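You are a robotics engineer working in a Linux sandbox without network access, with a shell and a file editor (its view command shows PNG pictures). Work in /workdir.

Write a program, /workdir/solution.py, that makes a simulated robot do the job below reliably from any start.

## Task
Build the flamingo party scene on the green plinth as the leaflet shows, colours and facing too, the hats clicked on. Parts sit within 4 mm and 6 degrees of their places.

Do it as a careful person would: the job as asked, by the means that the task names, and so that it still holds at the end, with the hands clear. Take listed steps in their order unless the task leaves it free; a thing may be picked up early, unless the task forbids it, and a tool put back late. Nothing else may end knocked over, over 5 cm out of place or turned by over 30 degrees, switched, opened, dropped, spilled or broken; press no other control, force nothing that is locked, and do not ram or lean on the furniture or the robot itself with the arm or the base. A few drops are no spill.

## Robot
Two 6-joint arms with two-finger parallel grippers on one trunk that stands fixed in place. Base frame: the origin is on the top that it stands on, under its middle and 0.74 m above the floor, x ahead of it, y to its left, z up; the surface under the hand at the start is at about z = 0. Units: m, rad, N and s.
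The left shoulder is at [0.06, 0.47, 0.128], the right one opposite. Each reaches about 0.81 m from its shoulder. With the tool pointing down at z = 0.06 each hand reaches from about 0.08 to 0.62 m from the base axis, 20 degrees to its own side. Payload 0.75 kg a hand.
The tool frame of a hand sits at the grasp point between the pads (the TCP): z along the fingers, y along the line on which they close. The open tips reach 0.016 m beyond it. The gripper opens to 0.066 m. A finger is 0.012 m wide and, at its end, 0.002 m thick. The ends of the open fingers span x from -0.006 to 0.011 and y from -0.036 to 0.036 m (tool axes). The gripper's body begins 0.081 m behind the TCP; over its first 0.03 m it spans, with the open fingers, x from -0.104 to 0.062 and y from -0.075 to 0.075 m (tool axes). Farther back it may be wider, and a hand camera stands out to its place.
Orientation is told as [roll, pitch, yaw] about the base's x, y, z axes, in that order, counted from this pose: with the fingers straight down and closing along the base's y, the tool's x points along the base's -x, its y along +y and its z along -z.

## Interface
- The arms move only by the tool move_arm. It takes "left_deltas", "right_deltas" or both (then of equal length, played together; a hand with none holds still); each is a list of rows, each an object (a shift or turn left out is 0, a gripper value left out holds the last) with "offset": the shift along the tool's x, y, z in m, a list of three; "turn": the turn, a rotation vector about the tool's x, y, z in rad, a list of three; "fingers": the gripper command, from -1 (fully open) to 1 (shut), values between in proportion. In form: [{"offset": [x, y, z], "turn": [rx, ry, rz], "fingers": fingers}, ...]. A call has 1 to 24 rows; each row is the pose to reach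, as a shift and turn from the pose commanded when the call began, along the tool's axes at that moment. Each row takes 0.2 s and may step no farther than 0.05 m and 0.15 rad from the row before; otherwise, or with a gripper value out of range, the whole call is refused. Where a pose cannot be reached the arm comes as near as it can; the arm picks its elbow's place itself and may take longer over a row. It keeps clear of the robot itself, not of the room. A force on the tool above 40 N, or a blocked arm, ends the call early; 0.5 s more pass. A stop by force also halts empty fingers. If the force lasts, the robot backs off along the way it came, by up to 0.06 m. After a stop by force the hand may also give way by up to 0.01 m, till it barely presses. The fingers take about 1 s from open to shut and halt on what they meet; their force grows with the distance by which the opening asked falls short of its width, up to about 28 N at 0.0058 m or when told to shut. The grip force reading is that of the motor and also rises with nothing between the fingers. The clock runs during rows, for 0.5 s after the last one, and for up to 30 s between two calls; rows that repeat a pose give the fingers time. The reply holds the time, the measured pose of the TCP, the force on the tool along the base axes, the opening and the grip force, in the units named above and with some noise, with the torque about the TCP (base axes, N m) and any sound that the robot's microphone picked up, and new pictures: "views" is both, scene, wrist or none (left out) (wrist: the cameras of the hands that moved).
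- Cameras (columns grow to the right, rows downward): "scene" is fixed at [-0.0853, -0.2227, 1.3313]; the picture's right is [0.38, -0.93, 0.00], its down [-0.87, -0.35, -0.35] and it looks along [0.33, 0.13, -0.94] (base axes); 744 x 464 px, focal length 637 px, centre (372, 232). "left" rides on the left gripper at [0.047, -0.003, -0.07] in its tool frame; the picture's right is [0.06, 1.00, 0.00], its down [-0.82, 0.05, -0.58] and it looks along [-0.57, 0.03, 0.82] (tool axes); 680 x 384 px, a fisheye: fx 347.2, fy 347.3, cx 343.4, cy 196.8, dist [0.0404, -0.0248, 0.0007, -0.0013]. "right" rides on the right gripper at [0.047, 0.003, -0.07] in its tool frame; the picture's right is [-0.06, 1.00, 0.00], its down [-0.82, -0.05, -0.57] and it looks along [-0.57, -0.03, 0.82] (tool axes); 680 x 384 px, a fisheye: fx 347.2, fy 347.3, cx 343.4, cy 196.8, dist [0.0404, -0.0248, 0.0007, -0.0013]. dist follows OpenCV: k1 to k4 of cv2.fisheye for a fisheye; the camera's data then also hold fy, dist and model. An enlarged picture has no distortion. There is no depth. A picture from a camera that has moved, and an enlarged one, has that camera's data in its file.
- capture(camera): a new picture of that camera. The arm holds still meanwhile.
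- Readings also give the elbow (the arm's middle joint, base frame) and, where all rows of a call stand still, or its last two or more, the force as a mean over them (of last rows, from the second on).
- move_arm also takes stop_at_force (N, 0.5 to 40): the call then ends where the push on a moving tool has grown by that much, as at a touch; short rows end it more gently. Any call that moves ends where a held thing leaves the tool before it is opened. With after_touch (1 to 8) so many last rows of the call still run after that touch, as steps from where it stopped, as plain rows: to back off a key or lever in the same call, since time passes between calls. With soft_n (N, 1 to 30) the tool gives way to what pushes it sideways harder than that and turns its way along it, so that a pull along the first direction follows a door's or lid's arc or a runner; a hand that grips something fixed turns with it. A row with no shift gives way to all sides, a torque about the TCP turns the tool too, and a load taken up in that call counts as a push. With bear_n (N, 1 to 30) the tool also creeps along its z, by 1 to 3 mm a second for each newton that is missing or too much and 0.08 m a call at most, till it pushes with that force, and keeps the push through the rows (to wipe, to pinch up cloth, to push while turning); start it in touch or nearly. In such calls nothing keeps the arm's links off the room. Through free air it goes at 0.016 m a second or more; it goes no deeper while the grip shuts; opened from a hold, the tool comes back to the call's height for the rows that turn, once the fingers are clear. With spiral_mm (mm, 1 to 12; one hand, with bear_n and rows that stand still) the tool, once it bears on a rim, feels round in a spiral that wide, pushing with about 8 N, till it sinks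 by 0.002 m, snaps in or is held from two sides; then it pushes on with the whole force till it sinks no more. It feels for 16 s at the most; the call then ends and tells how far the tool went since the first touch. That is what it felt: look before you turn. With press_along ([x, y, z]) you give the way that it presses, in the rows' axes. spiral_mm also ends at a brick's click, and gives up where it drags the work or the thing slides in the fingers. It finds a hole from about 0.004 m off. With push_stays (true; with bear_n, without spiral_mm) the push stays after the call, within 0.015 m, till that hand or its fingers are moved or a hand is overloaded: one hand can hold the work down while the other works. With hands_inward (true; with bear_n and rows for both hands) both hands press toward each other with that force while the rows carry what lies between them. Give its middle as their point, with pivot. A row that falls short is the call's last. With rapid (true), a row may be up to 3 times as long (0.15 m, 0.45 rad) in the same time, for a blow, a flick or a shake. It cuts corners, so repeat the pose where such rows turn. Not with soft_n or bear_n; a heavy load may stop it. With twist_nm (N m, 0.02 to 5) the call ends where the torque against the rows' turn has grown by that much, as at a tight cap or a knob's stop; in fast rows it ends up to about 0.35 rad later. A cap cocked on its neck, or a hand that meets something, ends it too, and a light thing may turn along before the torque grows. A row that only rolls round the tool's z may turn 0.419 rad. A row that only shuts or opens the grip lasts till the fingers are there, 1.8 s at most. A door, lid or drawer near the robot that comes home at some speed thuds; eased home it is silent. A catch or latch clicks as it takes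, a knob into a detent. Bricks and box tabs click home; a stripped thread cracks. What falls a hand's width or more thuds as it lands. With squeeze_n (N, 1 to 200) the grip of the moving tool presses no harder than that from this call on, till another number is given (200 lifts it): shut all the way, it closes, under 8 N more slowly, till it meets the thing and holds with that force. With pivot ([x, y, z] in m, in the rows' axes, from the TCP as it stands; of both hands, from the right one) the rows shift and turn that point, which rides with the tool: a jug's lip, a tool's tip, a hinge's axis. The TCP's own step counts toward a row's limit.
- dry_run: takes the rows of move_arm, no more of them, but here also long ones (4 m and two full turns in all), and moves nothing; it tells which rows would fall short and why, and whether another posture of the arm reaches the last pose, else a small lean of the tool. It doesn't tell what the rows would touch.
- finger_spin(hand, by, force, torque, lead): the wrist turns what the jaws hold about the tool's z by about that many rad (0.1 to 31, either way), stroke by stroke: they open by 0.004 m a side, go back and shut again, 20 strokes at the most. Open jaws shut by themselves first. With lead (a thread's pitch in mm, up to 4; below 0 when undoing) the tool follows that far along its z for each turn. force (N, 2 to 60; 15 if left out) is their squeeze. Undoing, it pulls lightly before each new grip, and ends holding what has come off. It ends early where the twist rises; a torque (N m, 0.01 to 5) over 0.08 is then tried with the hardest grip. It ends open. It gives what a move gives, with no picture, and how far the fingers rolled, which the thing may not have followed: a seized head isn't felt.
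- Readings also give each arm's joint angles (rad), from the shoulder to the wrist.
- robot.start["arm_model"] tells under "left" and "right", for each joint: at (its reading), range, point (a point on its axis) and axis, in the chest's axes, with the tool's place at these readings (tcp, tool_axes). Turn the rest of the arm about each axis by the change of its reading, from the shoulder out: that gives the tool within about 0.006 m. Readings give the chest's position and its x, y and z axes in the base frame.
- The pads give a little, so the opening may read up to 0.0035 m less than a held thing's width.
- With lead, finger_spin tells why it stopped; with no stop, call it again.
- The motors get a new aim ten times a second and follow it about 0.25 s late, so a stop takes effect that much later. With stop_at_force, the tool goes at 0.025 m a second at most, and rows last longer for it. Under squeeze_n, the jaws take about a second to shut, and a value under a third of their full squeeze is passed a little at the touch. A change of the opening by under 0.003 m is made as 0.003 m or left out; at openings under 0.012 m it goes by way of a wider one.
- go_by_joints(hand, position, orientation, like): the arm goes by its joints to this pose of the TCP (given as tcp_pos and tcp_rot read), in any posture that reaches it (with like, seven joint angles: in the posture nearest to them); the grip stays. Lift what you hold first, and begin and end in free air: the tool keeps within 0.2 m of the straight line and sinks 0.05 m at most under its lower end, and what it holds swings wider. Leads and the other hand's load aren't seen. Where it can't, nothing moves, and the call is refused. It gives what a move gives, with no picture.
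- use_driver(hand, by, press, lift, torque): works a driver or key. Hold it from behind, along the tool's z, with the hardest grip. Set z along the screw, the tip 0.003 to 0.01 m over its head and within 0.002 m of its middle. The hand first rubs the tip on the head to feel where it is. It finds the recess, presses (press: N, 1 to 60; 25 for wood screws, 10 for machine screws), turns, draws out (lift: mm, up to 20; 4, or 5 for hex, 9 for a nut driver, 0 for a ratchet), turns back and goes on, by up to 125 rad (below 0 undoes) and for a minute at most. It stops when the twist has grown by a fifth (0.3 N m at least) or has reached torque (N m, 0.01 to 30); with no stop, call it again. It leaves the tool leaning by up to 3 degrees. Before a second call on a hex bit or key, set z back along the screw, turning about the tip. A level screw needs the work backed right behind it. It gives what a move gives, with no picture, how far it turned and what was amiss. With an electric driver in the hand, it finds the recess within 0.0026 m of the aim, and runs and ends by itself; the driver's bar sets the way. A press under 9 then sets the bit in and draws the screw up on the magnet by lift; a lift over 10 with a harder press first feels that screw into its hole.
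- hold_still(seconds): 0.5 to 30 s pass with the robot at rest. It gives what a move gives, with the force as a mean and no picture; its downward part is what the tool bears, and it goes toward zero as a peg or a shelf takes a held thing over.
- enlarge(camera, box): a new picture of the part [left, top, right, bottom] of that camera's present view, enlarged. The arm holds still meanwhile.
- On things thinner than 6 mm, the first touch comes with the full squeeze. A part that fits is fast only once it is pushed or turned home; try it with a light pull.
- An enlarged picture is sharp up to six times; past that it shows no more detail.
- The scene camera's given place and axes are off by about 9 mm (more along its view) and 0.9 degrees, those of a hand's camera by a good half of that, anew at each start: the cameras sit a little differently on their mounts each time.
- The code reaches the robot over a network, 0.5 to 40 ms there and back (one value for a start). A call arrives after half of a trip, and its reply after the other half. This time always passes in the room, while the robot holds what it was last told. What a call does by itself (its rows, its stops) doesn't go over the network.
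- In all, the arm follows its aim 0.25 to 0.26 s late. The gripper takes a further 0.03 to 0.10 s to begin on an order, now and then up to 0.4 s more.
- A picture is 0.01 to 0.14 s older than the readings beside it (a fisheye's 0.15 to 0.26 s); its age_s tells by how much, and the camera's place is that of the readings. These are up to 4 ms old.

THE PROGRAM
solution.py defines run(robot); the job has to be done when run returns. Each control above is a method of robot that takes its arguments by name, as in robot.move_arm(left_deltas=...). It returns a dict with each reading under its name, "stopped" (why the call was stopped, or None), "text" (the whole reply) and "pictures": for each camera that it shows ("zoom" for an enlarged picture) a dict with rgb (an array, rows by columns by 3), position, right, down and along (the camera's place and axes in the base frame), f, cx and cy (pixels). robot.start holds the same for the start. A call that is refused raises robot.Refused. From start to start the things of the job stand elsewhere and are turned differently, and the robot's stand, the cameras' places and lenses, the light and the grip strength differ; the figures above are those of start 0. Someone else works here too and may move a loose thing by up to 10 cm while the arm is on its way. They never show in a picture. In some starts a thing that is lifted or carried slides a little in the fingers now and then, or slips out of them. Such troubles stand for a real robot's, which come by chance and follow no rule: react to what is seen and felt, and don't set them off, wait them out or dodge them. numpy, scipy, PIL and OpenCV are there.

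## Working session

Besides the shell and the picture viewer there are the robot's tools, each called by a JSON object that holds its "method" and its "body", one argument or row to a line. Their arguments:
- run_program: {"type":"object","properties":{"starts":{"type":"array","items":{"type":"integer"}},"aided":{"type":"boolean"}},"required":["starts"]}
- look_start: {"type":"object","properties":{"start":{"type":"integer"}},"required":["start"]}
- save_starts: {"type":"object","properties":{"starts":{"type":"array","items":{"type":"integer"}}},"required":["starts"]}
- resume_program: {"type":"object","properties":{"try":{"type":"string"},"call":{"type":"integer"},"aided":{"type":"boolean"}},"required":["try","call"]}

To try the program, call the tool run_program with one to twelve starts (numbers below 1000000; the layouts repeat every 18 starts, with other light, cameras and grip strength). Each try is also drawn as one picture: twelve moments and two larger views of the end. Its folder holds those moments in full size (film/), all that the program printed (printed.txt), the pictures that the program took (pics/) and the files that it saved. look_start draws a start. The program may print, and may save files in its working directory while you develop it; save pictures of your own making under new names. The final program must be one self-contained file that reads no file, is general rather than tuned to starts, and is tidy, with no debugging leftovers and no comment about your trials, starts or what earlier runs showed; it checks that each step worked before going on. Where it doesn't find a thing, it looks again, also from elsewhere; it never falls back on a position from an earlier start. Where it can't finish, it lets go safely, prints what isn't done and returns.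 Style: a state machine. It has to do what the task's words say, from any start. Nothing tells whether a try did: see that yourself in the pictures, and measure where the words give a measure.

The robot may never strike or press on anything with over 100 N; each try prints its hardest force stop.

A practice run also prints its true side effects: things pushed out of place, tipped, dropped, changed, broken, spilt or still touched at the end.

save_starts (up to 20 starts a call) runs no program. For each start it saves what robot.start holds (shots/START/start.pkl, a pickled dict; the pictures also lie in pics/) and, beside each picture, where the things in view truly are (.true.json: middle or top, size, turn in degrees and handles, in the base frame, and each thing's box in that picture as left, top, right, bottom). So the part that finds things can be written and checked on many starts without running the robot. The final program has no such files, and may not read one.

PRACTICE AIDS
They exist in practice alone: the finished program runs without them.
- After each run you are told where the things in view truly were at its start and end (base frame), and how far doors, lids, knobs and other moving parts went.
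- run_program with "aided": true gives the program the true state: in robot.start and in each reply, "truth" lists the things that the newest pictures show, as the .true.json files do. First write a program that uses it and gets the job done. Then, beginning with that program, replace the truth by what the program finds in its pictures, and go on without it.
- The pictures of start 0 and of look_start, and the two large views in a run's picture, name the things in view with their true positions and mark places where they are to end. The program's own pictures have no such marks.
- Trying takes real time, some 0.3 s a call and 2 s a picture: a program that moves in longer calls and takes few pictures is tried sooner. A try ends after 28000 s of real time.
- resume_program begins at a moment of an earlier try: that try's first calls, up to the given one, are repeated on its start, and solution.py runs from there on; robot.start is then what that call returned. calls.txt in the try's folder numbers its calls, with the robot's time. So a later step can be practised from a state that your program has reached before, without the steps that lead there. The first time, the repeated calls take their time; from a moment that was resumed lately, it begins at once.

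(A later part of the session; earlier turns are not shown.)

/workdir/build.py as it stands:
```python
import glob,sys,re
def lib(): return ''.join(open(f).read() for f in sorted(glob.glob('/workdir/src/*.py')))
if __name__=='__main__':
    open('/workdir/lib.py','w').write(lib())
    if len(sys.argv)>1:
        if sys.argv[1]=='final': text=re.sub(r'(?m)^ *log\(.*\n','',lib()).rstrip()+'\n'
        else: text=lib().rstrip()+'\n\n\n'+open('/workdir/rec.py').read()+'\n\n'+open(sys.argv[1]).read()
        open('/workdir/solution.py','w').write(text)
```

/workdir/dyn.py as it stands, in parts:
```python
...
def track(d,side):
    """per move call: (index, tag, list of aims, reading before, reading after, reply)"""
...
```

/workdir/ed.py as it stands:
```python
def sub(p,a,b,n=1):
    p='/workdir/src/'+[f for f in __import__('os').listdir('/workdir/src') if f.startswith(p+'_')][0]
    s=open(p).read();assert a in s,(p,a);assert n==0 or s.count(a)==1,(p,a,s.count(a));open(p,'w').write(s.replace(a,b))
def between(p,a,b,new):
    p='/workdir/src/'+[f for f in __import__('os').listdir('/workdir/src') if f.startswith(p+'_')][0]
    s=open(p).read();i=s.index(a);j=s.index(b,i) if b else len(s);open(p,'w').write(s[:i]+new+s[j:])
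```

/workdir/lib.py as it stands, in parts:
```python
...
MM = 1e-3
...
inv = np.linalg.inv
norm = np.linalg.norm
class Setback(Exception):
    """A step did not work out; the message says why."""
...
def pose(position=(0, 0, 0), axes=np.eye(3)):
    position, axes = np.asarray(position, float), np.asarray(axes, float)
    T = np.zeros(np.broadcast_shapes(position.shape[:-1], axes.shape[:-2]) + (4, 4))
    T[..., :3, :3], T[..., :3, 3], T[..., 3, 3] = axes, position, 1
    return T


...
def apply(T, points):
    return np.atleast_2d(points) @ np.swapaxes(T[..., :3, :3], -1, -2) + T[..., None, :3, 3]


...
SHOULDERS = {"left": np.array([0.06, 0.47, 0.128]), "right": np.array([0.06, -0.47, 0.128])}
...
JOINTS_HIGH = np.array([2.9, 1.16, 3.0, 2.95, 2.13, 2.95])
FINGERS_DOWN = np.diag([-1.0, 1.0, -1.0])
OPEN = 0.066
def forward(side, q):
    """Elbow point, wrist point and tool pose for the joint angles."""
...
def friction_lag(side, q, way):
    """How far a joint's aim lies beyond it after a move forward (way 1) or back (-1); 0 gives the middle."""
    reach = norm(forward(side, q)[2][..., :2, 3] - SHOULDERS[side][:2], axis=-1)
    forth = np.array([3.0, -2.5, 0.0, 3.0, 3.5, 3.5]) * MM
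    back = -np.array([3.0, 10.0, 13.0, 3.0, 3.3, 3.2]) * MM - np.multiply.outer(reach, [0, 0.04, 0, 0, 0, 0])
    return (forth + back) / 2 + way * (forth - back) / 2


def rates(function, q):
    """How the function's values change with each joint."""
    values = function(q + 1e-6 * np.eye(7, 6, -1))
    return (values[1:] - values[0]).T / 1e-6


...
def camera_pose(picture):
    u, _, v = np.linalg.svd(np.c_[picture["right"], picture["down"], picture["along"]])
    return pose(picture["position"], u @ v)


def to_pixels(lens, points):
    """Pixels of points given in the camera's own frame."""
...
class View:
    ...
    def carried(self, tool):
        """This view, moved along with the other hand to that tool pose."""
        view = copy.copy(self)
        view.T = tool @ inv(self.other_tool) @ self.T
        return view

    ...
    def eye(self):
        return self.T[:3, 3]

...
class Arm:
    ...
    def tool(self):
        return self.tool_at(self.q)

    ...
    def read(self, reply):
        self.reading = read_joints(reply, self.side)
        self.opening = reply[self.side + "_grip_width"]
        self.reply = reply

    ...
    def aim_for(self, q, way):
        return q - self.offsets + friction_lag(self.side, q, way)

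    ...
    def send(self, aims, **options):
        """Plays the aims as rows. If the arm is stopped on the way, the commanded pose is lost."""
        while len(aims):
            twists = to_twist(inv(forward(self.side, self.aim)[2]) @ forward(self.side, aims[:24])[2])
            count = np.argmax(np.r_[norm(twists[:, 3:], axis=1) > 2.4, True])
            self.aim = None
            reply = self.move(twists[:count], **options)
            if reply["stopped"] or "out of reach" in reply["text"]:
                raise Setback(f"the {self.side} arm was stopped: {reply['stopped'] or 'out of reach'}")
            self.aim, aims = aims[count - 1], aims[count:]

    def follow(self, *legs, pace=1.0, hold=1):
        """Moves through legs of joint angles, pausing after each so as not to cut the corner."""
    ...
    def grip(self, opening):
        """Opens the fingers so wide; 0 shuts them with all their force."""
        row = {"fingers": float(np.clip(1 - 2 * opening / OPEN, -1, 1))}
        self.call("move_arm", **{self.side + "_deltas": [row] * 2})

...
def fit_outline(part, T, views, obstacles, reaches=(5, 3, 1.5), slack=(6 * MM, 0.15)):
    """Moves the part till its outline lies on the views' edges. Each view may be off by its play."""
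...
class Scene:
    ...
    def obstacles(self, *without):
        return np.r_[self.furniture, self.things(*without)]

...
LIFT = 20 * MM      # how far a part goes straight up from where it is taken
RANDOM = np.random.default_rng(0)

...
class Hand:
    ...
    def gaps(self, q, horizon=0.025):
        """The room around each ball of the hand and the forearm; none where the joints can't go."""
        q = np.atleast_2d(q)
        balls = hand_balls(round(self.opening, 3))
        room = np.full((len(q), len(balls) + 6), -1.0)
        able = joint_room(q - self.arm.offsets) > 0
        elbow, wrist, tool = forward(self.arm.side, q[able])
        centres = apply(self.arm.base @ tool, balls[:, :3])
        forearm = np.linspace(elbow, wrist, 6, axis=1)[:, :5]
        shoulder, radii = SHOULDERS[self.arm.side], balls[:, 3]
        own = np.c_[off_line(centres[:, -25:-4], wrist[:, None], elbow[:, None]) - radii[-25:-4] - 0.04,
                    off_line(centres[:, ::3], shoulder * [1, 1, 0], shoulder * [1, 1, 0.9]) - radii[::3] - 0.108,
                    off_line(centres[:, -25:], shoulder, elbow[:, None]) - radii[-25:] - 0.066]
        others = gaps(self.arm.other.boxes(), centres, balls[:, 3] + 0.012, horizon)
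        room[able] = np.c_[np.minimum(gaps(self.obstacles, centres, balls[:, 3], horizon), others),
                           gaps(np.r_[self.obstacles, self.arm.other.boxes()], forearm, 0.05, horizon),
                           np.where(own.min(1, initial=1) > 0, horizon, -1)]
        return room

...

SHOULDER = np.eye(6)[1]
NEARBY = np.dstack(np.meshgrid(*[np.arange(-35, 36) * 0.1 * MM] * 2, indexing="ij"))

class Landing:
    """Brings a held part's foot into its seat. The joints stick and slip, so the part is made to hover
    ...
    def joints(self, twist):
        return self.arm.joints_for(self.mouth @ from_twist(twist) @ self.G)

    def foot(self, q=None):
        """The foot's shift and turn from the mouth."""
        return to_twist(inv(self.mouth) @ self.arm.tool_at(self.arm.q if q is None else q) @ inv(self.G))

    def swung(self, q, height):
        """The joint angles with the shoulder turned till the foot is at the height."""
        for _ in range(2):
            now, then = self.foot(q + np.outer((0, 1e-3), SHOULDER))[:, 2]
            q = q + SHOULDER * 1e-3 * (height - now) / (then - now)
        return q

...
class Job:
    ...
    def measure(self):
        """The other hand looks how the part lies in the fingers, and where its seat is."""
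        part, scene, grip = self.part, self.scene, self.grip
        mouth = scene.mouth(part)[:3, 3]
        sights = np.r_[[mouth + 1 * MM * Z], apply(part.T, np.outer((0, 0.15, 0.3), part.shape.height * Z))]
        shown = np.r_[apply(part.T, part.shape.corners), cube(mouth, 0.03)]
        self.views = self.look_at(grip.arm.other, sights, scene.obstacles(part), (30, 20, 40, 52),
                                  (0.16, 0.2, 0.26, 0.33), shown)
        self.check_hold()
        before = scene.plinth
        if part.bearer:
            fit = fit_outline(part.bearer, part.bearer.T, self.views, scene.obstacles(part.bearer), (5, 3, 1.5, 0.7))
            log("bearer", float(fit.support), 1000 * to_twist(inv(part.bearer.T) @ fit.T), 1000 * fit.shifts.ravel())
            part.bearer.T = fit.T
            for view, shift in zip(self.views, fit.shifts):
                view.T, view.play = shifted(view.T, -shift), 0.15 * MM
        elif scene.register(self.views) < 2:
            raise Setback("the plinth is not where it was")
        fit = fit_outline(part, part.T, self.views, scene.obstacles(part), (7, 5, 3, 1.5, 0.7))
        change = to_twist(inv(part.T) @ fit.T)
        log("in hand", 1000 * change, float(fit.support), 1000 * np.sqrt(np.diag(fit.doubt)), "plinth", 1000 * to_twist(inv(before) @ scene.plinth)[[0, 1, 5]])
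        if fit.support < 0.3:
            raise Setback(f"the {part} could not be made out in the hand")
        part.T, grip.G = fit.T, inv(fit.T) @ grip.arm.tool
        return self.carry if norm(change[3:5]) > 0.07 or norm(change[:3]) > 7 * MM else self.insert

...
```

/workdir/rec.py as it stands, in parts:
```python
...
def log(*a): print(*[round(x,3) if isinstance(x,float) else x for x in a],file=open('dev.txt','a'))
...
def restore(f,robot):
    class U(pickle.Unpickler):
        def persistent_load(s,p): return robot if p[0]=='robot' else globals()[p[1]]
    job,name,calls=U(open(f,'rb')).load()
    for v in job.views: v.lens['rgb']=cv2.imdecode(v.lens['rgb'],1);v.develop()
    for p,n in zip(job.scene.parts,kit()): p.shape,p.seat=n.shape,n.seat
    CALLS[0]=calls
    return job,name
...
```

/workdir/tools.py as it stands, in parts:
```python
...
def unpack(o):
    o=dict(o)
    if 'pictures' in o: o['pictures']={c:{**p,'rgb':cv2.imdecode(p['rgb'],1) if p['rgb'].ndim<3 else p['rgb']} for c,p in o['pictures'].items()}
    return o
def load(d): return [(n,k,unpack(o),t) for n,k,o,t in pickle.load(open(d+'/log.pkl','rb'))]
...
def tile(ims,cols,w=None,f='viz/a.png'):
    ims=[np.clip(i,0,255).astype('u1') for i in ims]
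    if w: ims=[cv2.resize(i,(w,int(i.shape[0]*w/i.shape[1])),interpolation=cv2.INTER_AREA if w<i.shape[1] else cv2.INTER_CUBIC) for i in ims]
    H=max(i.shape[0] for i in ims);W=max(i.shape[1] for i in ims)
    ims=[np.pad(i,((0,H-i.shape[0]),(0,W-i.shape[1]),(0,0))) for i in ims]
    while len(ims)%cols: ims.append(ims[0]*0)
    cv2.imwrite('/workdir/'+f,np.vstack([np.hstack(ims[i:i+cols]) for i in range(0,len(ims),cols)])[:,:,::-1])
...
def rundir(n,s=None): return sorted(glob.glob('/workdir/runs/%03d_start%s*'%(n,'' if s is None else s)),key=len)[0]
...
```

```bash
cd /workdir && for r in 016_start0 017_start0 018_start0 019_start0; do echo "### $r"; head -36 runs/$r/dev.txt | cut -c1-190; done
```

```text
### 016_start0
### 017_start0
ret 4 2.74 others [ 0.08 -0.04 -0.98 -0.92  0.    0.42] park [ 0.1   0.29 -0.47  0.    0.18  0.1 ]
ret 4 6.72 others [-0.06  0.63 -1.26  0.54  0.   -0.09] park [ 0.01  0.11  0.14 -0.48 -1.58  0.13]
ret 4 -1.39 others [-0.35 -0.72  0.95 -2.54 -0.   -1.76] park [ 0.38  1.05 -2.05 -0.92  2.79  0.71]
ret 4 2.4 others [-0.16 -0.38  0.38  0.53  0.   -0.22] park [0. 0. 0. 0. 0. 0.]
ret 4 3.78 others [-0.25  0.45 -1.14  0.43 -0.   -0.44] park [ 0.1   0.17 -0.64  0.    0.46  0.1 ]
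ret 4 6.02 others [ 0.17 -0.22  0.04 -2.32  0.    0.94] park [ 0.02 -0.62  1.32 -0.02 -2.94 -0.02]
ret 4 0.45 others [ 0.69  0.47 -1.15 -1.87 -0.    1.27] park [ 0.1   0.29 -0.47  0.    0.18  0.1 ]
ret 4 4.16 others [ 0.    0.5  -1.52 -0.    0.    0.01] park [0. 0. 0. 0. 0. 0.]
step 4 0.5 0.46
step 4 1 0.0
step 4 2 0.0
step 4 -0.5 0.1
step 4 -1 0.28
step 4 -2 0.56
step 4 1 -0.38
step 4 1 0.0
step 4 -1 0.1
step 4 -1 -0.66
ret 3 -0.83 others [-0.24 -0.55  1.34  0.    2.25 -0.31] park [ 0.78  0.15 -0.28 -1.88 -0.76  1.36]
ret 3 -1.49 others [-0.08  1.7  -3.47 -0.    3.16 -1.44] park [ 0.    0.11  0.17  0.   -0.28 -0.  ]
ret 3 -3.92 others [ 0.47 -0.55  1.59  0.   -2.43  1.83] park [0. 0. 0. 0. 0. 0.]
ret 3 -0.7 others [-0.12  1.01 -1.97  0.    1.81  1.3 ] park [0. 0. 0. 0. 0. 0.]
ret 3 -3.25 others [ 0.22 -0.21 -0.07 -0.   -1.45  0.39] park [ 0.1  0.4 -0.3  0.  -0.1  0.1]
ret 3 3.91 others [-0.6  -0.04 -0.88  0.    2.11 -1.71] park [ 0.59 -1.04  2.01 -1.42 -2.75  0.99]
ret 3 1.16 others [ 0.49  1.75 -2.18 -0.    1.85 -0.13] park [ 0.   -0.11 -0.17 -0.    0.28  0.  ]
ret 3 2.66 others [ 0.27 -1.58  1.9   0.   -0.39  1.5 ] park [ 0.1   0.29 -0.47  0.    0.18  0.1 ]
step 3 0.5 -0.0
step 3 1 0.04
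step 3 2 -0.01
step 3 -0.5 -3.75
step 3 -1 0.0
step 3 -2 -3.34
step 3 1 0.0
step 3 1 -0.0
step 3 -1 -0.0
step 3 -1 -0.0
### 018_start0
ramp 4 1:-0.9 2:-0.7 3:5.6 4:4.2 5:4.2 6:4.1 7:4.3 8:4.2 9:11.4 10:11.9 11:11.8 12:11.0 13:9.9 14:9.4 15:16.6 14:16.7 13:16.6 12:16.5 11:17.0 10:16.9 9:16.7 8:16.5 7:6.8 6:6.6 5:6.6 4:6.6 3:
ret 4 12 1 [ 4.47  5.36  0.11 -2.28  3.13 -2.84  3.16  3.86] 2.932
ret 4 20 1 [-1.57  3.18  2.31  7.09  0.03  6.93  4.39  6.79] 3.068
ret 4 35 1 [ 3.07  1.05  4.96  3.23  8.62 -0.21  3.02  5.51] 2.562
ret 4 35 3 [2.26 5.97 4.58 1.29 0.71 7.46 4.84 2.06] 2.261
others [ 1.11  2.69 -0.93 -2.37 -4.27  0.  ]
ramp 3 1:-2.3 2:-2.4 3:-2.3 4:1.8 5:2.7 6:2.6 7:2.6 8:2.6 9:2.7 10:2.7 11:2.7 12:2.8 13:2.8 14:8.8 15:8.8 14:8.8 13:8.8 12:8.8 11:8.8 10:8.8 9:8.8 8:8.8 7:8.8 6:8.7 5:8.7 4:8.7 3:-2.0 2:-2.0
ret 3 12 1 [4.53 1.62 9.52 0.2  9.13 0.03 8.54 9.77] 4.044
ret 3 20 1 [3.26 7.61 3.07 3.02 5.73 4.94 5.12 3.57] 1.515
ret 3 35 1 [4.55 5.6  5.81 6.54 6.83 6.63 8.6  6.1 ] 1.094
ret 3 35 3 [1.81 3.91 6.09 3.63 3.43 1.72 6.47 6.04] 1.765
others [ 0.68  3.41 -0.91 -4.72  2.88  2.  ]
ramp 5 1:2.0 2:2.0 3:2.0 4:2.0 5:2.0 6:5.0 7:5.0 8:7.0 9:7.0 10:7.0 11:7.0 12:11.0 13:11.0 14:11.0 15:11.0 14:11.0 13:11.0 12:11.0 11:11.0 10:11.0 9:11.0 8:11.0 7:11.0 6:11.0 5:11.0 4:11.0 3
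ret 5 12 1 [5.16 3.84 5.44 2.99 4.98 0.93 7.05 3.04] 1.762
ret 5 20 1 [4.52 2.69 5.69 4.3  1.19 4.66 7.11 4.46] 1.67
ret 5 35 1 [3.11 7.62 3.76 7.42 2.14 7.53 9.1  7.14] 2.402
ret 5 35 3 [2.4  2.05 6.3  5.22 4.53 7.18 3.72 2.68] 1.762
others [ 0.46  2.07  2.97 -1.8  -4.8  -3.  ]
ramp 0 1:0.6 2:0.6 3:0.7 4:0.0 5:0.2 6:2.0 7:3.2 8:4.2 9:4.5 10:5.3 11:6.5 12:6.6 13:9.1 14:9.1 15:13.4 14:14.2 13:14.0 12:13.7 11:13.8 10:13.6 9:13.4 8:11.2 7:10.4 6:10.2 5:8.8 4:8.7 3:8.4 
ret 0 12 1 [2.54 2.67 1.57 1.26 3.05 1.88 2.53 2.5 ] 0.572
ret 0 20 1 [2.81 3.78 1.72 1.52 2.26 4.24 5.45 4.1 ] 1.292
ret 0 35 1 [4.33 3.83 4.82 4.58 4.68 3.54 4.75 4.93] 0.467
ret 0 35 3 [3.89 1.05 1.33 2.86 3.53 2.88 2.55 4.24] 1.063
others [-6.02  0.9   3.42 -2.42 -6.85  0.  ]
ramp 2 1.5:3.8 3:3.4 4.5:2.8 6:2.1 7.5:1.9 9:3.5 10.5:4.0 12:4.7 13.5:6.2 15:7.0 16.5:10.2 18:15.8 19.5:16.0 21:15.8 22.5:16.1 21:16.1 19.5:15.8 18:15.8 16.5:15.6 15:15.6 13.5:15.4 12:15.1 1
ret 2 12 1 [-0.2   0.47  1.29  0.49 -0.33  4.26 -0.14  2.49] 1.499
ret 2 20 1 [ 4.95  0.99  2.9  -1.19 -0.02  4.96  2.29 -1.8 ] 2.425
ret 2 35 1 [-5.02 -3.46 -0.74  2.86  4.01  3.21  4.74 -1.08] 3.416
ret 2 35 3 [ 1.44 -0.71  1.56  2.    3.79  0.65 -3.36 -0.39] 2.004
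others [ 0.58  4.14 -4.06 -1.76 -5.32 -2.  ]
### 019_start0
deep [  1.17  -0.31 -13.25  -2.27  -4.84   0.71] [0.7, -0.2, 22.1]
off [0. 0.] z0 6.1 pred [ 0.56  0.2  -0.61] after [-0.16  0.17 -5.44] [-1.9, -5.9, 2.6]
deep [  0.18  -0.19 -13.54  -1.04  -1.84   4.2 ] [-1.1, -3.0, 22.3]
off [-0.  0.] z0 3.8 pred [-0.93  0.4   2.79] after [-1.05  0.34 -5.84] [-3.6, -6.9, 1.4]
off [-0.45 -0.18] z0 5.1 pred [-0.6  -0.11 -0.7 ] after [-0.92  0.52 -5.53] [-0.6, -0.7, 3.9]
off [ 0.79 -0.22] z0 6.5 pred [ 1.69 -0.94 -0.76] after [ 1.95 -1.27  0.63] [-5.8, -10.0, 10.9]
off [ 0.12 -1.13] z0 5.7 pred [ 1.3  -0.81  0.68] after [ 1.52 -1.07  0.63] [-4.7, -10.9, 9.6]
off [0.61 0.09] z0 4.7 pred [ 0.52 -0.45 -0.08] after [ 1.56 -0.73  0.52] [-4.7, -8.9, 9.5]
off [-0.41  0.69] z0 6.0 pred [-0.36  0.02  0.67] after [-0.88  0.44 -5.93] [-3.5, -5.9, 2.6]
off [-0.47 -0.11] z0 5.8 pred [-0.47 -0.44  3.41] after [-1.03  0.24 -6.43] [-3.4, -6.2, 1.2]
off [-0.88 -0.23] z0 4.3 pred [-0.27  0.35  0.46] after [-0.83  0.57 -6.13] [-5.0, -9.3, 0.2]
off [-0.71 -0.57] z0 4.8 pred [-0.16  0.29  2.45] after [-1.07  0.49 -6.13] [-2.0, -4.5, 2.7]
off [ 0.6  -0.53] z0 4.9 pred [ 0.88 -0.52 -0.95] after [ 1.59 -0.57  0.52] [-5.8, -9.2, 10.6]
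off [-0.04  1.15] z0 3.6 pred [0.39 0.08 0.56] after [-0.96  0.54 -7.43] [-4.7, -7.1, 0.5]
off [1.11 0.54] z0 4.8 pred [0.83 0.44 3.96] after [-0.58  0.7  -7.03] [-3.2, -7.0, 1.3]
off [ 0.1  -0.54] z0 3.8 pred [-0.21 -0.79  3.64] after [ 0.37 -0.43 -5.74] [-0.9, 0.1, 4.1]
off [-0.81  1.13] z0 6.2 pred [-0.75 -0.75  2.8 ] after [-0.35 -0.12 -6.34] [-3.6, -4.9, 2.3]
off [ 0.04 -0.92] z0 5.5 pred [ 0.3  -0.74  1.38] after [-0.63 -0.07 -6.14] [-1.6, -2.0, 3.7]
off [0.3  0.66] z0 5.7 pred [-0.08  0.06  0.75] after [-0.75  0.24 -5.64] [-1.4, -3.1, 2.1]
off [0.27 1.  ] z0 4.5 pred [-0.16  0.45  1.97] after [-0.36  0.66 -7.13] [-2.3, -3.7, 2.1]
off [-1.1   0.07] z0 4.8 pred [-1.73  0.17  7.42] after [-1.19  0.71 -5.83] [-3.1, -1.9, 3.3]
off [-0.1  -1.05] z0 4.9 pred [-0.34 -1.21  4.73] after [ 0.31 -1.79  0.34] [-0.3, -0.5, 13.0]
off [0.34 0.85] z0 5.8 pred [ 0.54  0.5  -1.17] after [-1.27  0.61 -7.53] [-4.2, -9.1, 1.0]
off [ 0.22 -0.58] z0 5.7 pred [ 0.94 -0.62 -0.3 ] after [ 0.26 -0.24 -0.76] [-5.6, -11.5, 10.0]
off [0.82 0.02] z0 4.9 pred [ 1.16 -0.79  0.63] after [ 1.59 -1.15  0.42] [-2.4, -4.4, 11.7]
off [0.03 0.61] z0 6.3 pred [ 0.71 -0.61  0.57] after [ 0.49 -0.51 -0.86] [-3.2, -5.7, 10.6]
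off [-0.84  0.77] z0 5.0 pred [-1.11 -0.16 -0.1 ] after [-0.94  0.07 -5.44] [-1.9, -1.3, 3.3]
off [0.44 0.69] z0 1.9 pred [0.24 0.15 0.56] after [-0.8   0.24 -7.23] [-1.4, -1.8, 3.3]head: cannot open 'runs/016_start0/dev.txt' for reading: No such file or directory
```

```bash
cd /workdir && cat > v6.py <<'E'
from dyn import *
d=rundir(21,0)
for i,t,A,b,a,o in track(d,'right'):
    if 335<i<340:
        print(i,t,'from',b,'to',a);print(A);print(forward('right',a)[:2],forward('right',a)[2][:3,3]);print(o['text'][:1200] if o['stopped'] else '')
E
python3 v6.py; ls runs/021_start0/film
```

```text
336 measure from [ 0.58 -0.18  2.42  1.07  0.79 -0.93] to [ 0.77 -0.31  2.53  1.1   0.48 -0.63]
[[ 0.58 -0.18  2.41  1.08  0.79 -0.94]
 [ 0.68 -0.26  2.48  1.1   0.63 -0.79]
 [ 0.78 -0.33  2.54  1.12  0.47 -0.63]
 [ 0.78 -0.33  2.54  1.12  0.47 -0.63]
 [ 0.78 -0.33  2.54  1.12  0.47 -0.63]
 [ 0.78 -0.33  2.54  1.12  0.47 -0.63]]
(array([ 0.04, -0.49,  0.43]), array([ 0.21, -0.33,  0.25])) [ 0.23 -0.19  0.11]

338 measure from [ 0.77 -0.31  2.53  1.1   0.48 -0.63] to [ 1.01 -0.56  2.53  0.56  0.51  0.12]
[[ 0.78 -0.33  2.54  1.12  0.47 -0.63]
 [ 0.91 -0.46  2.53  0.83  0.49 -0.25]
 [ 1.03 -0.59  2.51  0.55  0.51  0.14]
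 [ 1.03 -0.59  2.51  0.55  0.51  0.14]
 [ 0.95 -0.59  2.45  0.5   0.64  0.15]
 [ 0.87 -0.59  2.38  0.44  0.78  0.17]
 [ 0.8  -0.58  2.31  0.39  0.92  0.18]
 [ 0.72 -0.58  2.24  0.33  1.06  0.2 ]
 [ 0.64 -0.58  2.17  0.28  1.19  0.21]
 [ 0.56 -0.58  2.1   0.23  1.33  0.23]
 [ 0.48 -0.57  2.03  0.17  1.47  0.24]
 [ 0.41 -0.57  1.96  0.12  1.6   0.26]
 [ 0.33 -0.57  1.9   0.07  1.74  0.27]
 [ 0.25 -0.57  1.83  0.01  1.88  0.29]
 [ 0.25 -0.57  1.83  0.01  1.88  0.29]
 [ 0.26 -0.53  1.84  0.06  1.85  0.17]
 [ 0.26 -0.49  1.85  0.1   1.82  0.05]
 [ 0.27 -0.45  1.85  0.14  1.78 -0.07]
 [ 0.28 -0.42  1.86  0.19  1.75 -0.19]
 [ 0.29 -0.38  1.87  0.23  1.72 -0.31]
 [ 0.29 -0.34  1.88  0.28  1.69 -0.42]
 [ 0.3  -0.31  1.89  0.32  1.66 -0.54]
 [ 0.31 -0.27  1.9   0.37  1.63 -0.66]
 [ 0.32 -0.23  1.91  0.41  1.6  -0.78]
 [ 0.33 -0.19  1.92  0.45  1.57 -0.9 ]]
(array([ 0.  , -0.56,  0.41]), array([ 0.15, -0.33,  0.3 ])) [ 0.17 -0.19  0.16]
t: 592.0
left_tcp_pos: [0.2617, -0.1129, 0.0606]
left_tcp_rot: [0.032, -0.485, -1.616]
left_ft_force: [-0.7, 2.6, -0.6]
left_moment: [-0.32, -0.09, 0.09]
left_grip_width: 0.0029
left_grasp_force: 27.7
left_joint angles: [1.183, 0.705, 0.0, 1.138, 0.223, 0.852, -0.534]
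left_elbow: [0.151, 0.2481, 0.3179]
right_tcp_pos: [0.1723, -0.191, 0.1554]
right_tcp_rot: [0.656, -0.443, 0.335]
right_ft_force: [-1.2, -0.6, 0.5]
right_moment: [-0.08, 0.0, 0.05]
right_grip_width: 0.0654
right_grasp_force: 0.0
right_joint angles: [1.014, -0.564, 0.0, 2.529, 0.565, 0.511, 0.122]
right_elbow: [0.0019, -0.5629, 0.4132]
right joints allow a turn about the tool's z of: [2.967, -3.142]
the right upper arm leant on something, up to 45 N
chest position: [-0.0001, -0.0, 0.1283]
chest axes: [[1.0, 0.0, 0.0], [0.0, 1.0, 0.0], [0.0, 0.0, 1.0]]
hardest press of base, trunk or arm so far: 45 N
stops so far: 1
stopped in row 5 (right hand): the arm was blocked (upper arm on something outside); the commanded pose is now the measured one
00_0s.png
01_36s.png
02_113s.png
03_168s.png
04_241s.png
05_334s.png
06_515s.png
07_714s.png
08_880s.png
09_1032s.png
10_1273s.png
11_1479s.png
```

View /workdir/start0/pics/000_scene.png

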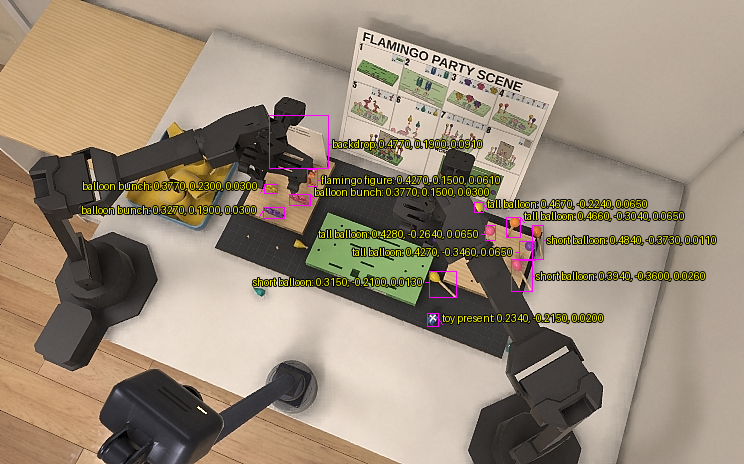

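```bash
cd /workdir && cat > v7.py <<'E'
from tools import *
ims=[]
for i in range(18):
    p=pickle.load(open('shots/%d/start.pkl'%i,'rb'))['pictures']['scene'];im=np.ascontiguousarray(p['rgb']).copy();T=camera_pose(p)
    for pts in (np.c_[np.arange(0,.72,.02),np.full(36,-.63),np.zeros(36)],np.c_[np.full(60,.72),np.arange(-.63,.56,.02),np.zeros(60)]):
        for u in to_pixels(p,apply(inv(T),pts)): cv2.circle(im,(int(u[0]),int(u[1])),2,(255,0,0),-1)
    cv2.putText(im,str(i),(5,30),0,1,(255,0,0),2);ims.append(im)
tile(ims,5,w=390)
E
python3 v7.py
```

```text
(no output)
```

View /workdir/viz/a.png

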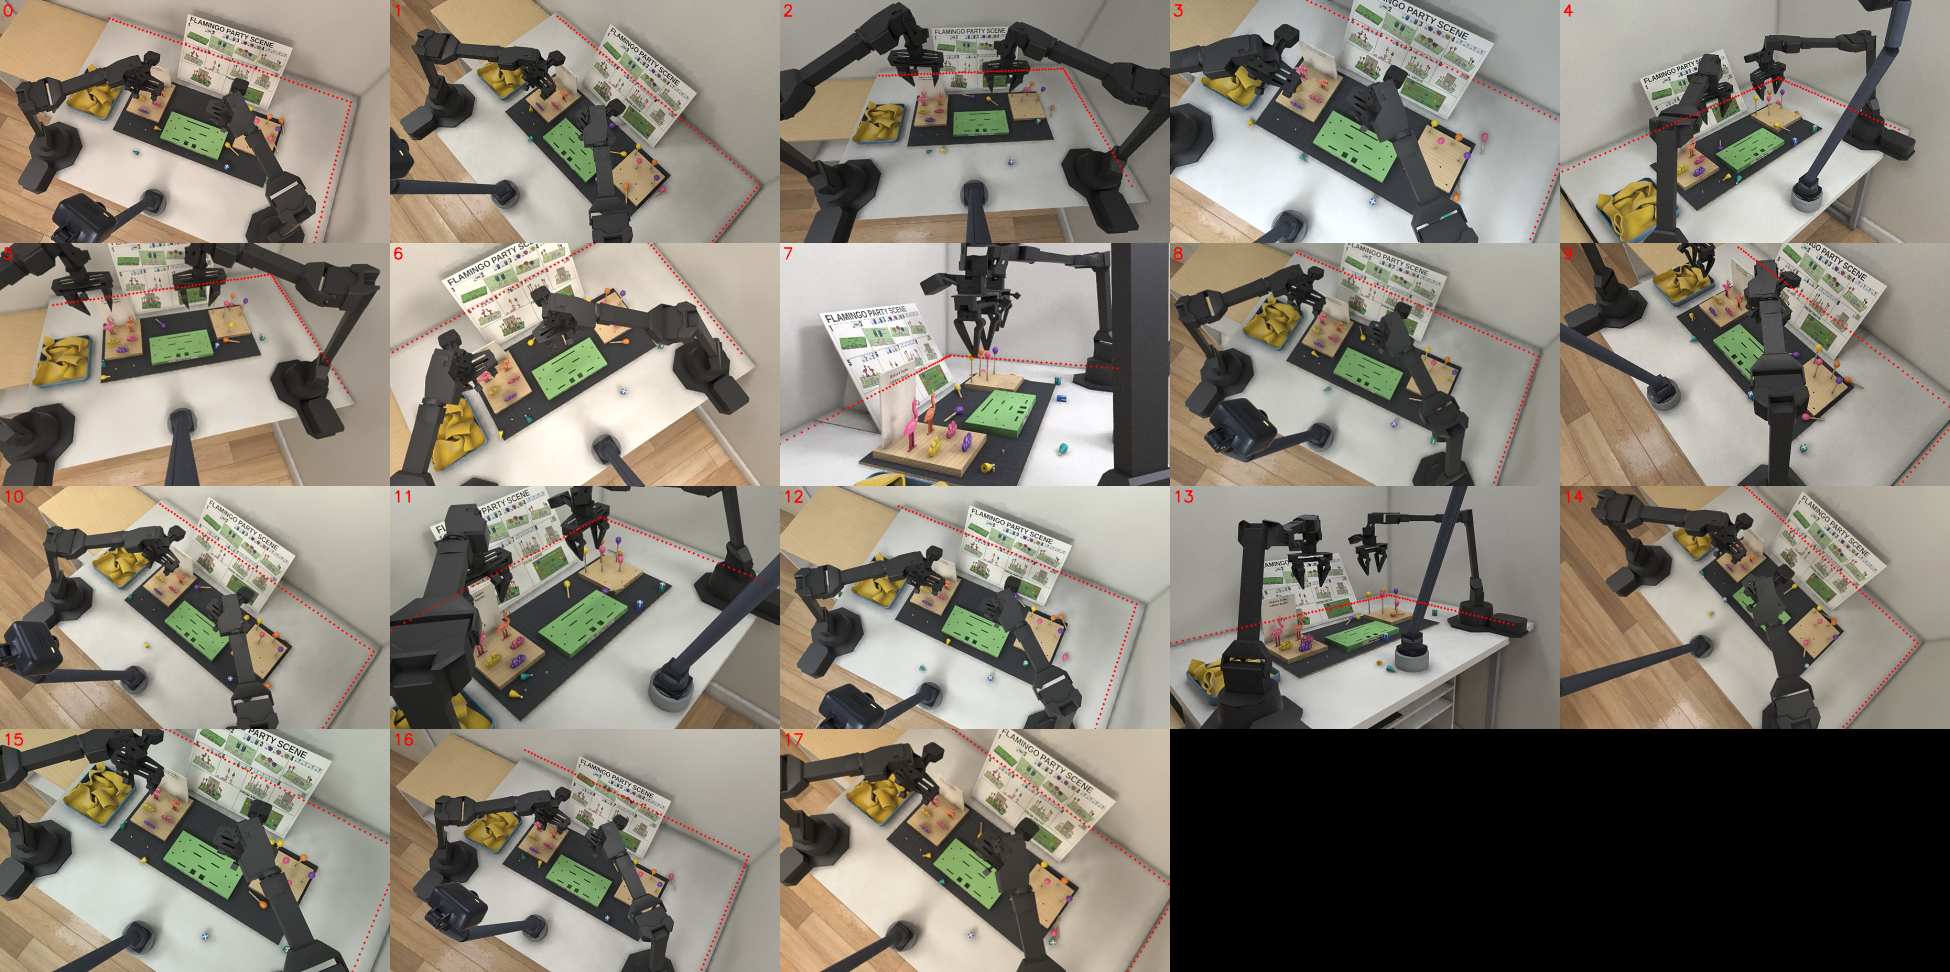

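```bash
cd /workdir && cat > v8.py <<'E'
from dyn import *
np.set_printoptions(precision=1)
for j in range(6):
  print('joint',j)
  for s in (0,2,4,7):
    for side in SHOULDERS:
        R=[]
        for i,t,A,b,a,o in track(rundir(21,s),side):
            if t in('insert','grasp','put_down') or o['stopped']: continue
            d=np.diff(A[:,j]);k=len(d)-1
            while k>=0 and abs(d[k])<1e-5:k-=1
            if k<0 or k==len(d)-1: continue
            sg=np.sign(d[k]);run=0
            while k>=0 and np.sign(d[k]) in(sg,0): run+=abs(d[k]);k-=1
            if run<(.09 if j==1 else .04): continue
            e,w,T=forward(side,a);sh=SHOULDERS[side]
            lever=(norm(w[:2]-sh[:2])*.6+.4*norm(T[:2,3]-sh[:2])) if j!=2 else norm((w*.6+.4*T[:3,3]-e)[:2])
            R.append((sg,lever,1000*(A[-1,j]-a[j])))
        R=np.array(R);out=''
        for sg in(1,-1):
            r=R[R[:,0]==sg]
            if len(r)<4: continue
            if j in(1,2):
                x0=.45 if j==1 else .28;c=np.polyfit(r[:,1]-x0,r[:,2],1);out+=' | n=%3d at%.2f %6.1f slope %6.1f sd %4.1f'%(len(r),x0,c[1],c[0],np.std(r[:,2]-np.polyval(c,r[:,1]-x0)))
            else: out+=' | n=%3d %5.1f sd %4.1f'%(len(r),r[:,2].mean(),r[:,2].std())
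        print('  ',s,side[0],out)
E
python3 v8.py
```

```text
joint 0
   0 l  | n= 21   3.0 sd  3.2 | n= 24  -1.0 sd  3.3
   0 r  | n= 34   3.5 sd  2.2 | n= 30  -4.8 sd  3.2
   2 l  | n= 14   2.4 sd  2.6 | n= 14  -3.1 sd  2.7
   2 r  | n= 17   4.0 sd  2.2 | n= 14  -2.1 sd  2.6
   4 l  | n= 14   4.5 sd  7.3 | n= 14  -3.9 sd  3.7
   4 r  | n= 20   3.2 sd  3.7 | n= 11  -1.6 sd  4.6
   7 l  | n= 15   2.2 sd  2.0 | n= 14  -3.4 sd  1.1
   7 r  | n= 23   1.1 sd  1.7 | n= 13  -3.2 sd  3.4
joint 1
   0 l  | n= 34 at0.45    2.8 slope   -8.5 sd  6.8 | n= 23 at0.45  -37.7 slope  -92.3 sd  6.7
   0 r  | n= 47 at0.45   -2.8 slope  -27.0 sd  2.5 | n= 25 at0.45  -41.9 slope  -91.0 sd  2.5
   2 l  | n= 20 at0.45   -4.3 slope  -17.0 sd  1.9 | n= 14 at0.45  -38.7 slope  -78.7 sd  3.2
   2 r  | n= 21 at0.45   -1.4 slope  -14.2 sd  1.9 | n= 11 at0.45  -42.5 slope  -89.9 sd  1.3
   4 l  | n= 17 at0.45   -5.3 slope  -21.7 sd  3.4 | n= 13 at0.45  -40.3 slope  -92.6 sd  1.6
   4 r  | n= 20 at0.45   -0.7 slope  -21.6 sd  3.3 | n=  9 at0.45  -39.5 slope  -74.8 sd  3.2
   7 l  | n= 18 at0.45   -5.7 slope  -26.8 sd  1.4 | n= 14 at0.45  -38.7 slope  -84.1 sd  1.9
   7 r  | n= 23 at0.45   -4.0 slope  -21.4 sd  2.0 | n= 12 at0.45  -40.2 slope  -82.9 sd  1.5
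joint 2
   0 l  | n= 47 at0.28    4.0 slope  127.1 sd  5.7 | n= 37 at0.28   -6.0 slope   37.0 sd  9.4
   0 r  | n= 48 at0.28    1.6 slope  -11.9 sd  2.4 | n= 38 at0.28  -13.7 slope   37.7 sd  4.2
   2 l  | n= 28 at0.28    3.2 slope  -58.2 sd  3.5 | n= 18 at0.28  -12.7 slope   65.3 sd  3.2
   2 r  | n= 24 at0.28    1.1 slope  -48.2 sd  2.8 | n= 17 at0.28  -14.8 slope   23.7 sd  3.5
   4 l  | n= 28 at0.28   -1.5 slope   35.4 sd  5.2 | n= 20 at0.28  -11.1 slope   21.5 sd  4.3
   4 r  | n= 22 at0.28    0.8 slope  -22.6 sd  2.9 | n= 17 at0.28  -17.5 slope   -4.6 sd  4.4
   7 l  | n= 26 at0.28    1.2 slope   42.1 sd  3.6 | n= 22 at0.28  -11.7 slope -101.4 sd  3.1
   7 r  | n= 25 at0.28    1.8 slope   11.9 sd  2.8 | n= 17 at0.28  -12.9 slope   13.1 sd  2.6
joint 3
   0 l  | n= 24   3.4 sd  8.1 | n= 28  -3.5 sd  7.3
   0 r  | n= 40   5.7 sd  4.7 | n= 31  -3.2 sd  3.7
   2 l  | n= 13   3.5 sd  2.8 | n= 15  -3.3 sd  2.9
   2 r  | n= 20   3.4 sd  5.1 | n=  9  -3.2 sd  2.0
   4 l  | n= 13   5.3 sd  3.8 | n= 16  -2.4 sd  3.7
   4 r  | n= 21   4.6 sd  3.8 | n=  8  -4.6 sd  2.6
   7 l  | n= 12   5.4 sd  3.5 | n= 15  -3.4 sd  2.9
   7 r  | n= 22   4.8 sd  4.2 | n= 16  -1.7 sd  3.1
joint 4
   0 l  | n= 43  -2.6 sd  7.1 | n= 39 -11.1 sd  6.1
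   0 r  | n= 39   3.5 sd  3.4 | n= 46  -4.8 sd  3.3
   2 l  | n= 26   0.9 sd  3.6 | n= 22  -4.9 sd  3.2
   2 r  | n= 17   3.3 sd  2.4 | n= 21  -3.5 sd  3.4
   4 l  | n= 26   1.4 sd  4.9 | n= 21  -3.7 sd  4.7
   4 r  | n= 16   5.0 sd  2.6 | n= 20  -3.9 sd  4.5
   7 l  | n= 28   2.2 sd  3.0 | n= 23  -4.4 sd  3.6
   7 r  | n= 16   3.8 sd  3.9 | n= 23  -3.9 sd  2.9
joint 5
   0 l  | n= 25   4.9 sd  9.3 | n= 39  -2.4 sd  8.1
   0 r  | n= 41   3.9 sd  3.4 | n= 40  -4.7 sd  5.4
   2 l  | n= 15   2.7 sd  3.6 | n= 19  -5.9 sd  2.9
   2 r  | n= 16   4.9 sd  3.0 | n= 20  -0.2 sd  6.0
   4 l  | n= 15   4.1 sd  5.8 | n= 18  -6.5 sd  5.7
   4 r  | n= 16   6.2 sd  5.3 | n= 21  -2.8 sd  5.2
   7 l  | n= 14   4.3 sd  2.0 | n= 19  -5.6 sd  3.0
   7 r  | n= 19   3.5 sd  3.0 | n= 23  -4.0 sd  4.1
```

```bash
cd /workdir && python3 - <<'E'
from ed import *
between('b',"    reach = norm(forward(side, q)[2]","    return (forth + back)",'''    _, wrist, tool = forward(side, q)
    reach = norm((0.6 * wrist + 0.4 * tool[..., :3, 3] - SHOULDERS[side])[..., :2], axis=-1)
    forth = (np.array([3.0, 6.0, 1.2, 4.5, 3.0, 4.5]) - np.multiply.outer(reach, 21 * SHOULDER)) / 1000
    back = -(np.array([3.0, 1.3, 13.5, 3.2, 4.2, 4.2]) + np.multiply.outer(reach, 86 * SHOULDER)) / 1000
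''')
sub('b',"FINGERS_DOWN = np.diag","SHOULDER = np.eye(6)[1]\nFINGERS_DOWN = np.diag")
sub('j',"SHOULDER = np.eye(6)[1]\n","")
sub('d',"""                raise Setback(f"the {self.side} arm was stopped""","""                self.other.aim = None
                raise Setback(f"the {self.side} arm was stopped""")
sub('d',"If the arm is stopped on the way, the commanded pose is lost.","If the arm is stopped on the way, the commanded poses are lost.")
sub('i',"forearm, 0.05, horizon)","forearm, FOREARM_RADII, horizon)")
sub('i',"RANDOM = np","FOREARM_RADII = np.array([0.08, 0.05, 0.05, 0.05, 0.05])\nRANDOM = np")
sub('k',"""        fit = fit_outline(part, part.T, self.views, scene.obstacles(part), (7, 5, 3, 1.5, 0.7))
""","""        views = [view.carried(grip.arm.tool) for view in self.views]
        fit = fit_outline(part, part.T, views, scene.obstacles(part), (7, 5, 3, 1.5, 0.7))
""")
E
cat > exp/e3.py <<'E'
def main(robot):
    job,name=restore('/workdir/runs/021_start4/s0180_insert.pkl',robot)
    [a.read(robot.start) for a in job.arms]
    a=job.grip.arm;rng=np.random.default_rng(1);part=job.part
    mouth=job.scene.mouth(part)@pose(.016*Z)
    L=Landing(job.grip,part.shape,mouth)
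    W=np.array([1,0,1,0,0,0.])
    def land(): return L.foot(L.swung(a.q,0))
    def descend(kind):
        q=a.q;p=land();h=L.foot()[2];mid=a.aim_for(q,0);low=a.aim_for(L.swung(q,0),SHOULDER)
        if kind==0: a.send(np.r_[[mid],np.linspace(a.aim_for(q,SHOULDER*.8),low,3),[low]])
        if kind==1: a.send(np.r_[[low],[low]])
        if kind==2: a.send(np.r_[[mid],np.linspace(a.aim_for(q,SHOULDER*.5),low,8),[low]])
        log('DESC',kind,'h %.1f'%(1000*h),'pred',1000*p[[0,1,5]],'dev',1000*(land()-p)[[0,1,5]],'z %.1f'%(1000*L.foot()[2]),'dq',1000*(a.q-q))
    for trial in range(45):
        want=np.r_[rng.normal(0,.4,2)*MM,0,0,0,0]
        q=L.joints(want)
        a.follow(L.swung(q,16*MM),L.swung(q,16*MM),L.swung(q,6*MM),hold=2)
        errs=[1000*(land()-want)[:2]];boost=np.zeros((2,6))
        for k in range(6):
            e=(want-land())[:2]
            if np.abs(e).max()<.15*MM: break
            q=a.q;J=rates(lambda qs:np.array([L.foot(L.swung(x,0))[:2] for x in qs]),q)[:,[0,2]]
            dq=np.zeros(6);dq[[0,2]]=np.linalg.solve(J,e)
            way=np.sign(dq)*(np.abs(dq)*[.45,0,.25,0,0,0]>.1*MM)
            b=np.where(way>0,boost[0],boost[1])
            push=a.aim_for(q+dq*abs(way),way)+way*b;park=a.aim_for(q+dq*abs(way),0)
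            a.send(np.array([push,push,push,park]))
            got=(a.q-q)*way
            boost[(way<0)*1,np.arange(6)]+=.6*(np.abs(dq)-got).clip(-.002,.002)*abs(way)
            errs.append(1000*(land()-want)[:2])
            log('  nudge',1000*dq[[0,2]],'boost',1000*b[[0,2]],'got',1000*(a.q-q))
        log('ERRS',*errs)
        descend(trial%3)
E
python3 build.py exp/e3.py
```

```text
(no output)
```

{"method": "resume_program", "body": {
  "try": "021_start4",
  "call": 179
}}

```text
start 4: the program ran to its end; ended at 801 s after 339 calls; force stops 0; side effects: fs pink bunch is still touched; picture: runs/022_start4/film.png
truly, at the start (base frame, m): flamingo figure middle [0.427, 0.23, 0.067], turned -90.0 degrees; flamingo figure middle [0.427, 0.15, 0.061], turned -90.0 degrees; balloon bunch middle [0.377, 0.23, 0.03], turned -90.0 degrees; balloon bunch middle [0.377, 0.15, 0.03], turned -90.0 degrees; balloon bunch middle [0.327, 0.19, 0.03], turned -90.0 degrees; backdrop middle [0.477, 0.19, 0.091], turned -90.0 degrees; tall balloon middle [0.427, -0.346, 0.065], turned -90.0 degrees; tall balloon middle [0.468, -0.223, 0.065], turned -90.0 degrees; short balloon middle [0.5, -0.369, 0.009], turned -31.0 degrees; short balloon middle [0.34, -0.377, 0.01], turned 72.0 degrees; tall balloon middle [0.466, -0.304, 0.065], turned -90.0 degrees; tall balloon middle [0.428, -0.264, 0.065], turned -90.0 degrees; short balloon middle [0.321, -0.234, 0.023], turned 136.0 degrees; short balloon middle [0.416, 0.024, 0.013], turned -128.0 degrees; toy present middle [0.221, -0.329, 0.02], turned 26.0 degrees; toy present middle [0.221, -0.2, 0.02], turned -114.0 degrees
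truly, at the end (base frame, m): flamingo figure middle [0.426, 0.23, 0.067], turned -90.0 degrees; flamingo figure middle [0.427, 0.15, 0.061], turned -90.0 degrees; balloon bunch middle [0.376, 0.23, 0.03], turned -90.0 degrees; balloon bunch middle [0.295, -0.045, 0.057], turned -90.0 degrees; balloon bunch middle [0.327, 0.19, 0.03], turned -90.0 degrees; backdrop middle [0.476, 0.19, 0.091], turned -90.0 degrees; tall balloon middle [0.426, -0.346, 0.065], turned -90.0 degrees; tall balloon middle [0.468, -0.223, 0.065], turned -90.0 degrees; short balloon middle [0.5, -0.369, 0.009], turned -31.0 degrees; short balloon middle [0.34, -0.377, 0.01], turned 72.0 degrees; tall balloon middle [0.466, -0.304, 0.065], turned -90.0 degrees; tall balloon middle [0.428, -0.263, 0.065], turned -90.0 degrees; short balloon middle [0.321, -0.234, 0.023], turned 136.0 degrees; short balloon middle [0.416, 0.025, 0.013], turned -128.0 degrees; toy present middle [0.265, -0.028, 0.026], turned 91.0 degrees; toy present middle [0.265, -0.063, 0.026], turned -90.0 degrees
```

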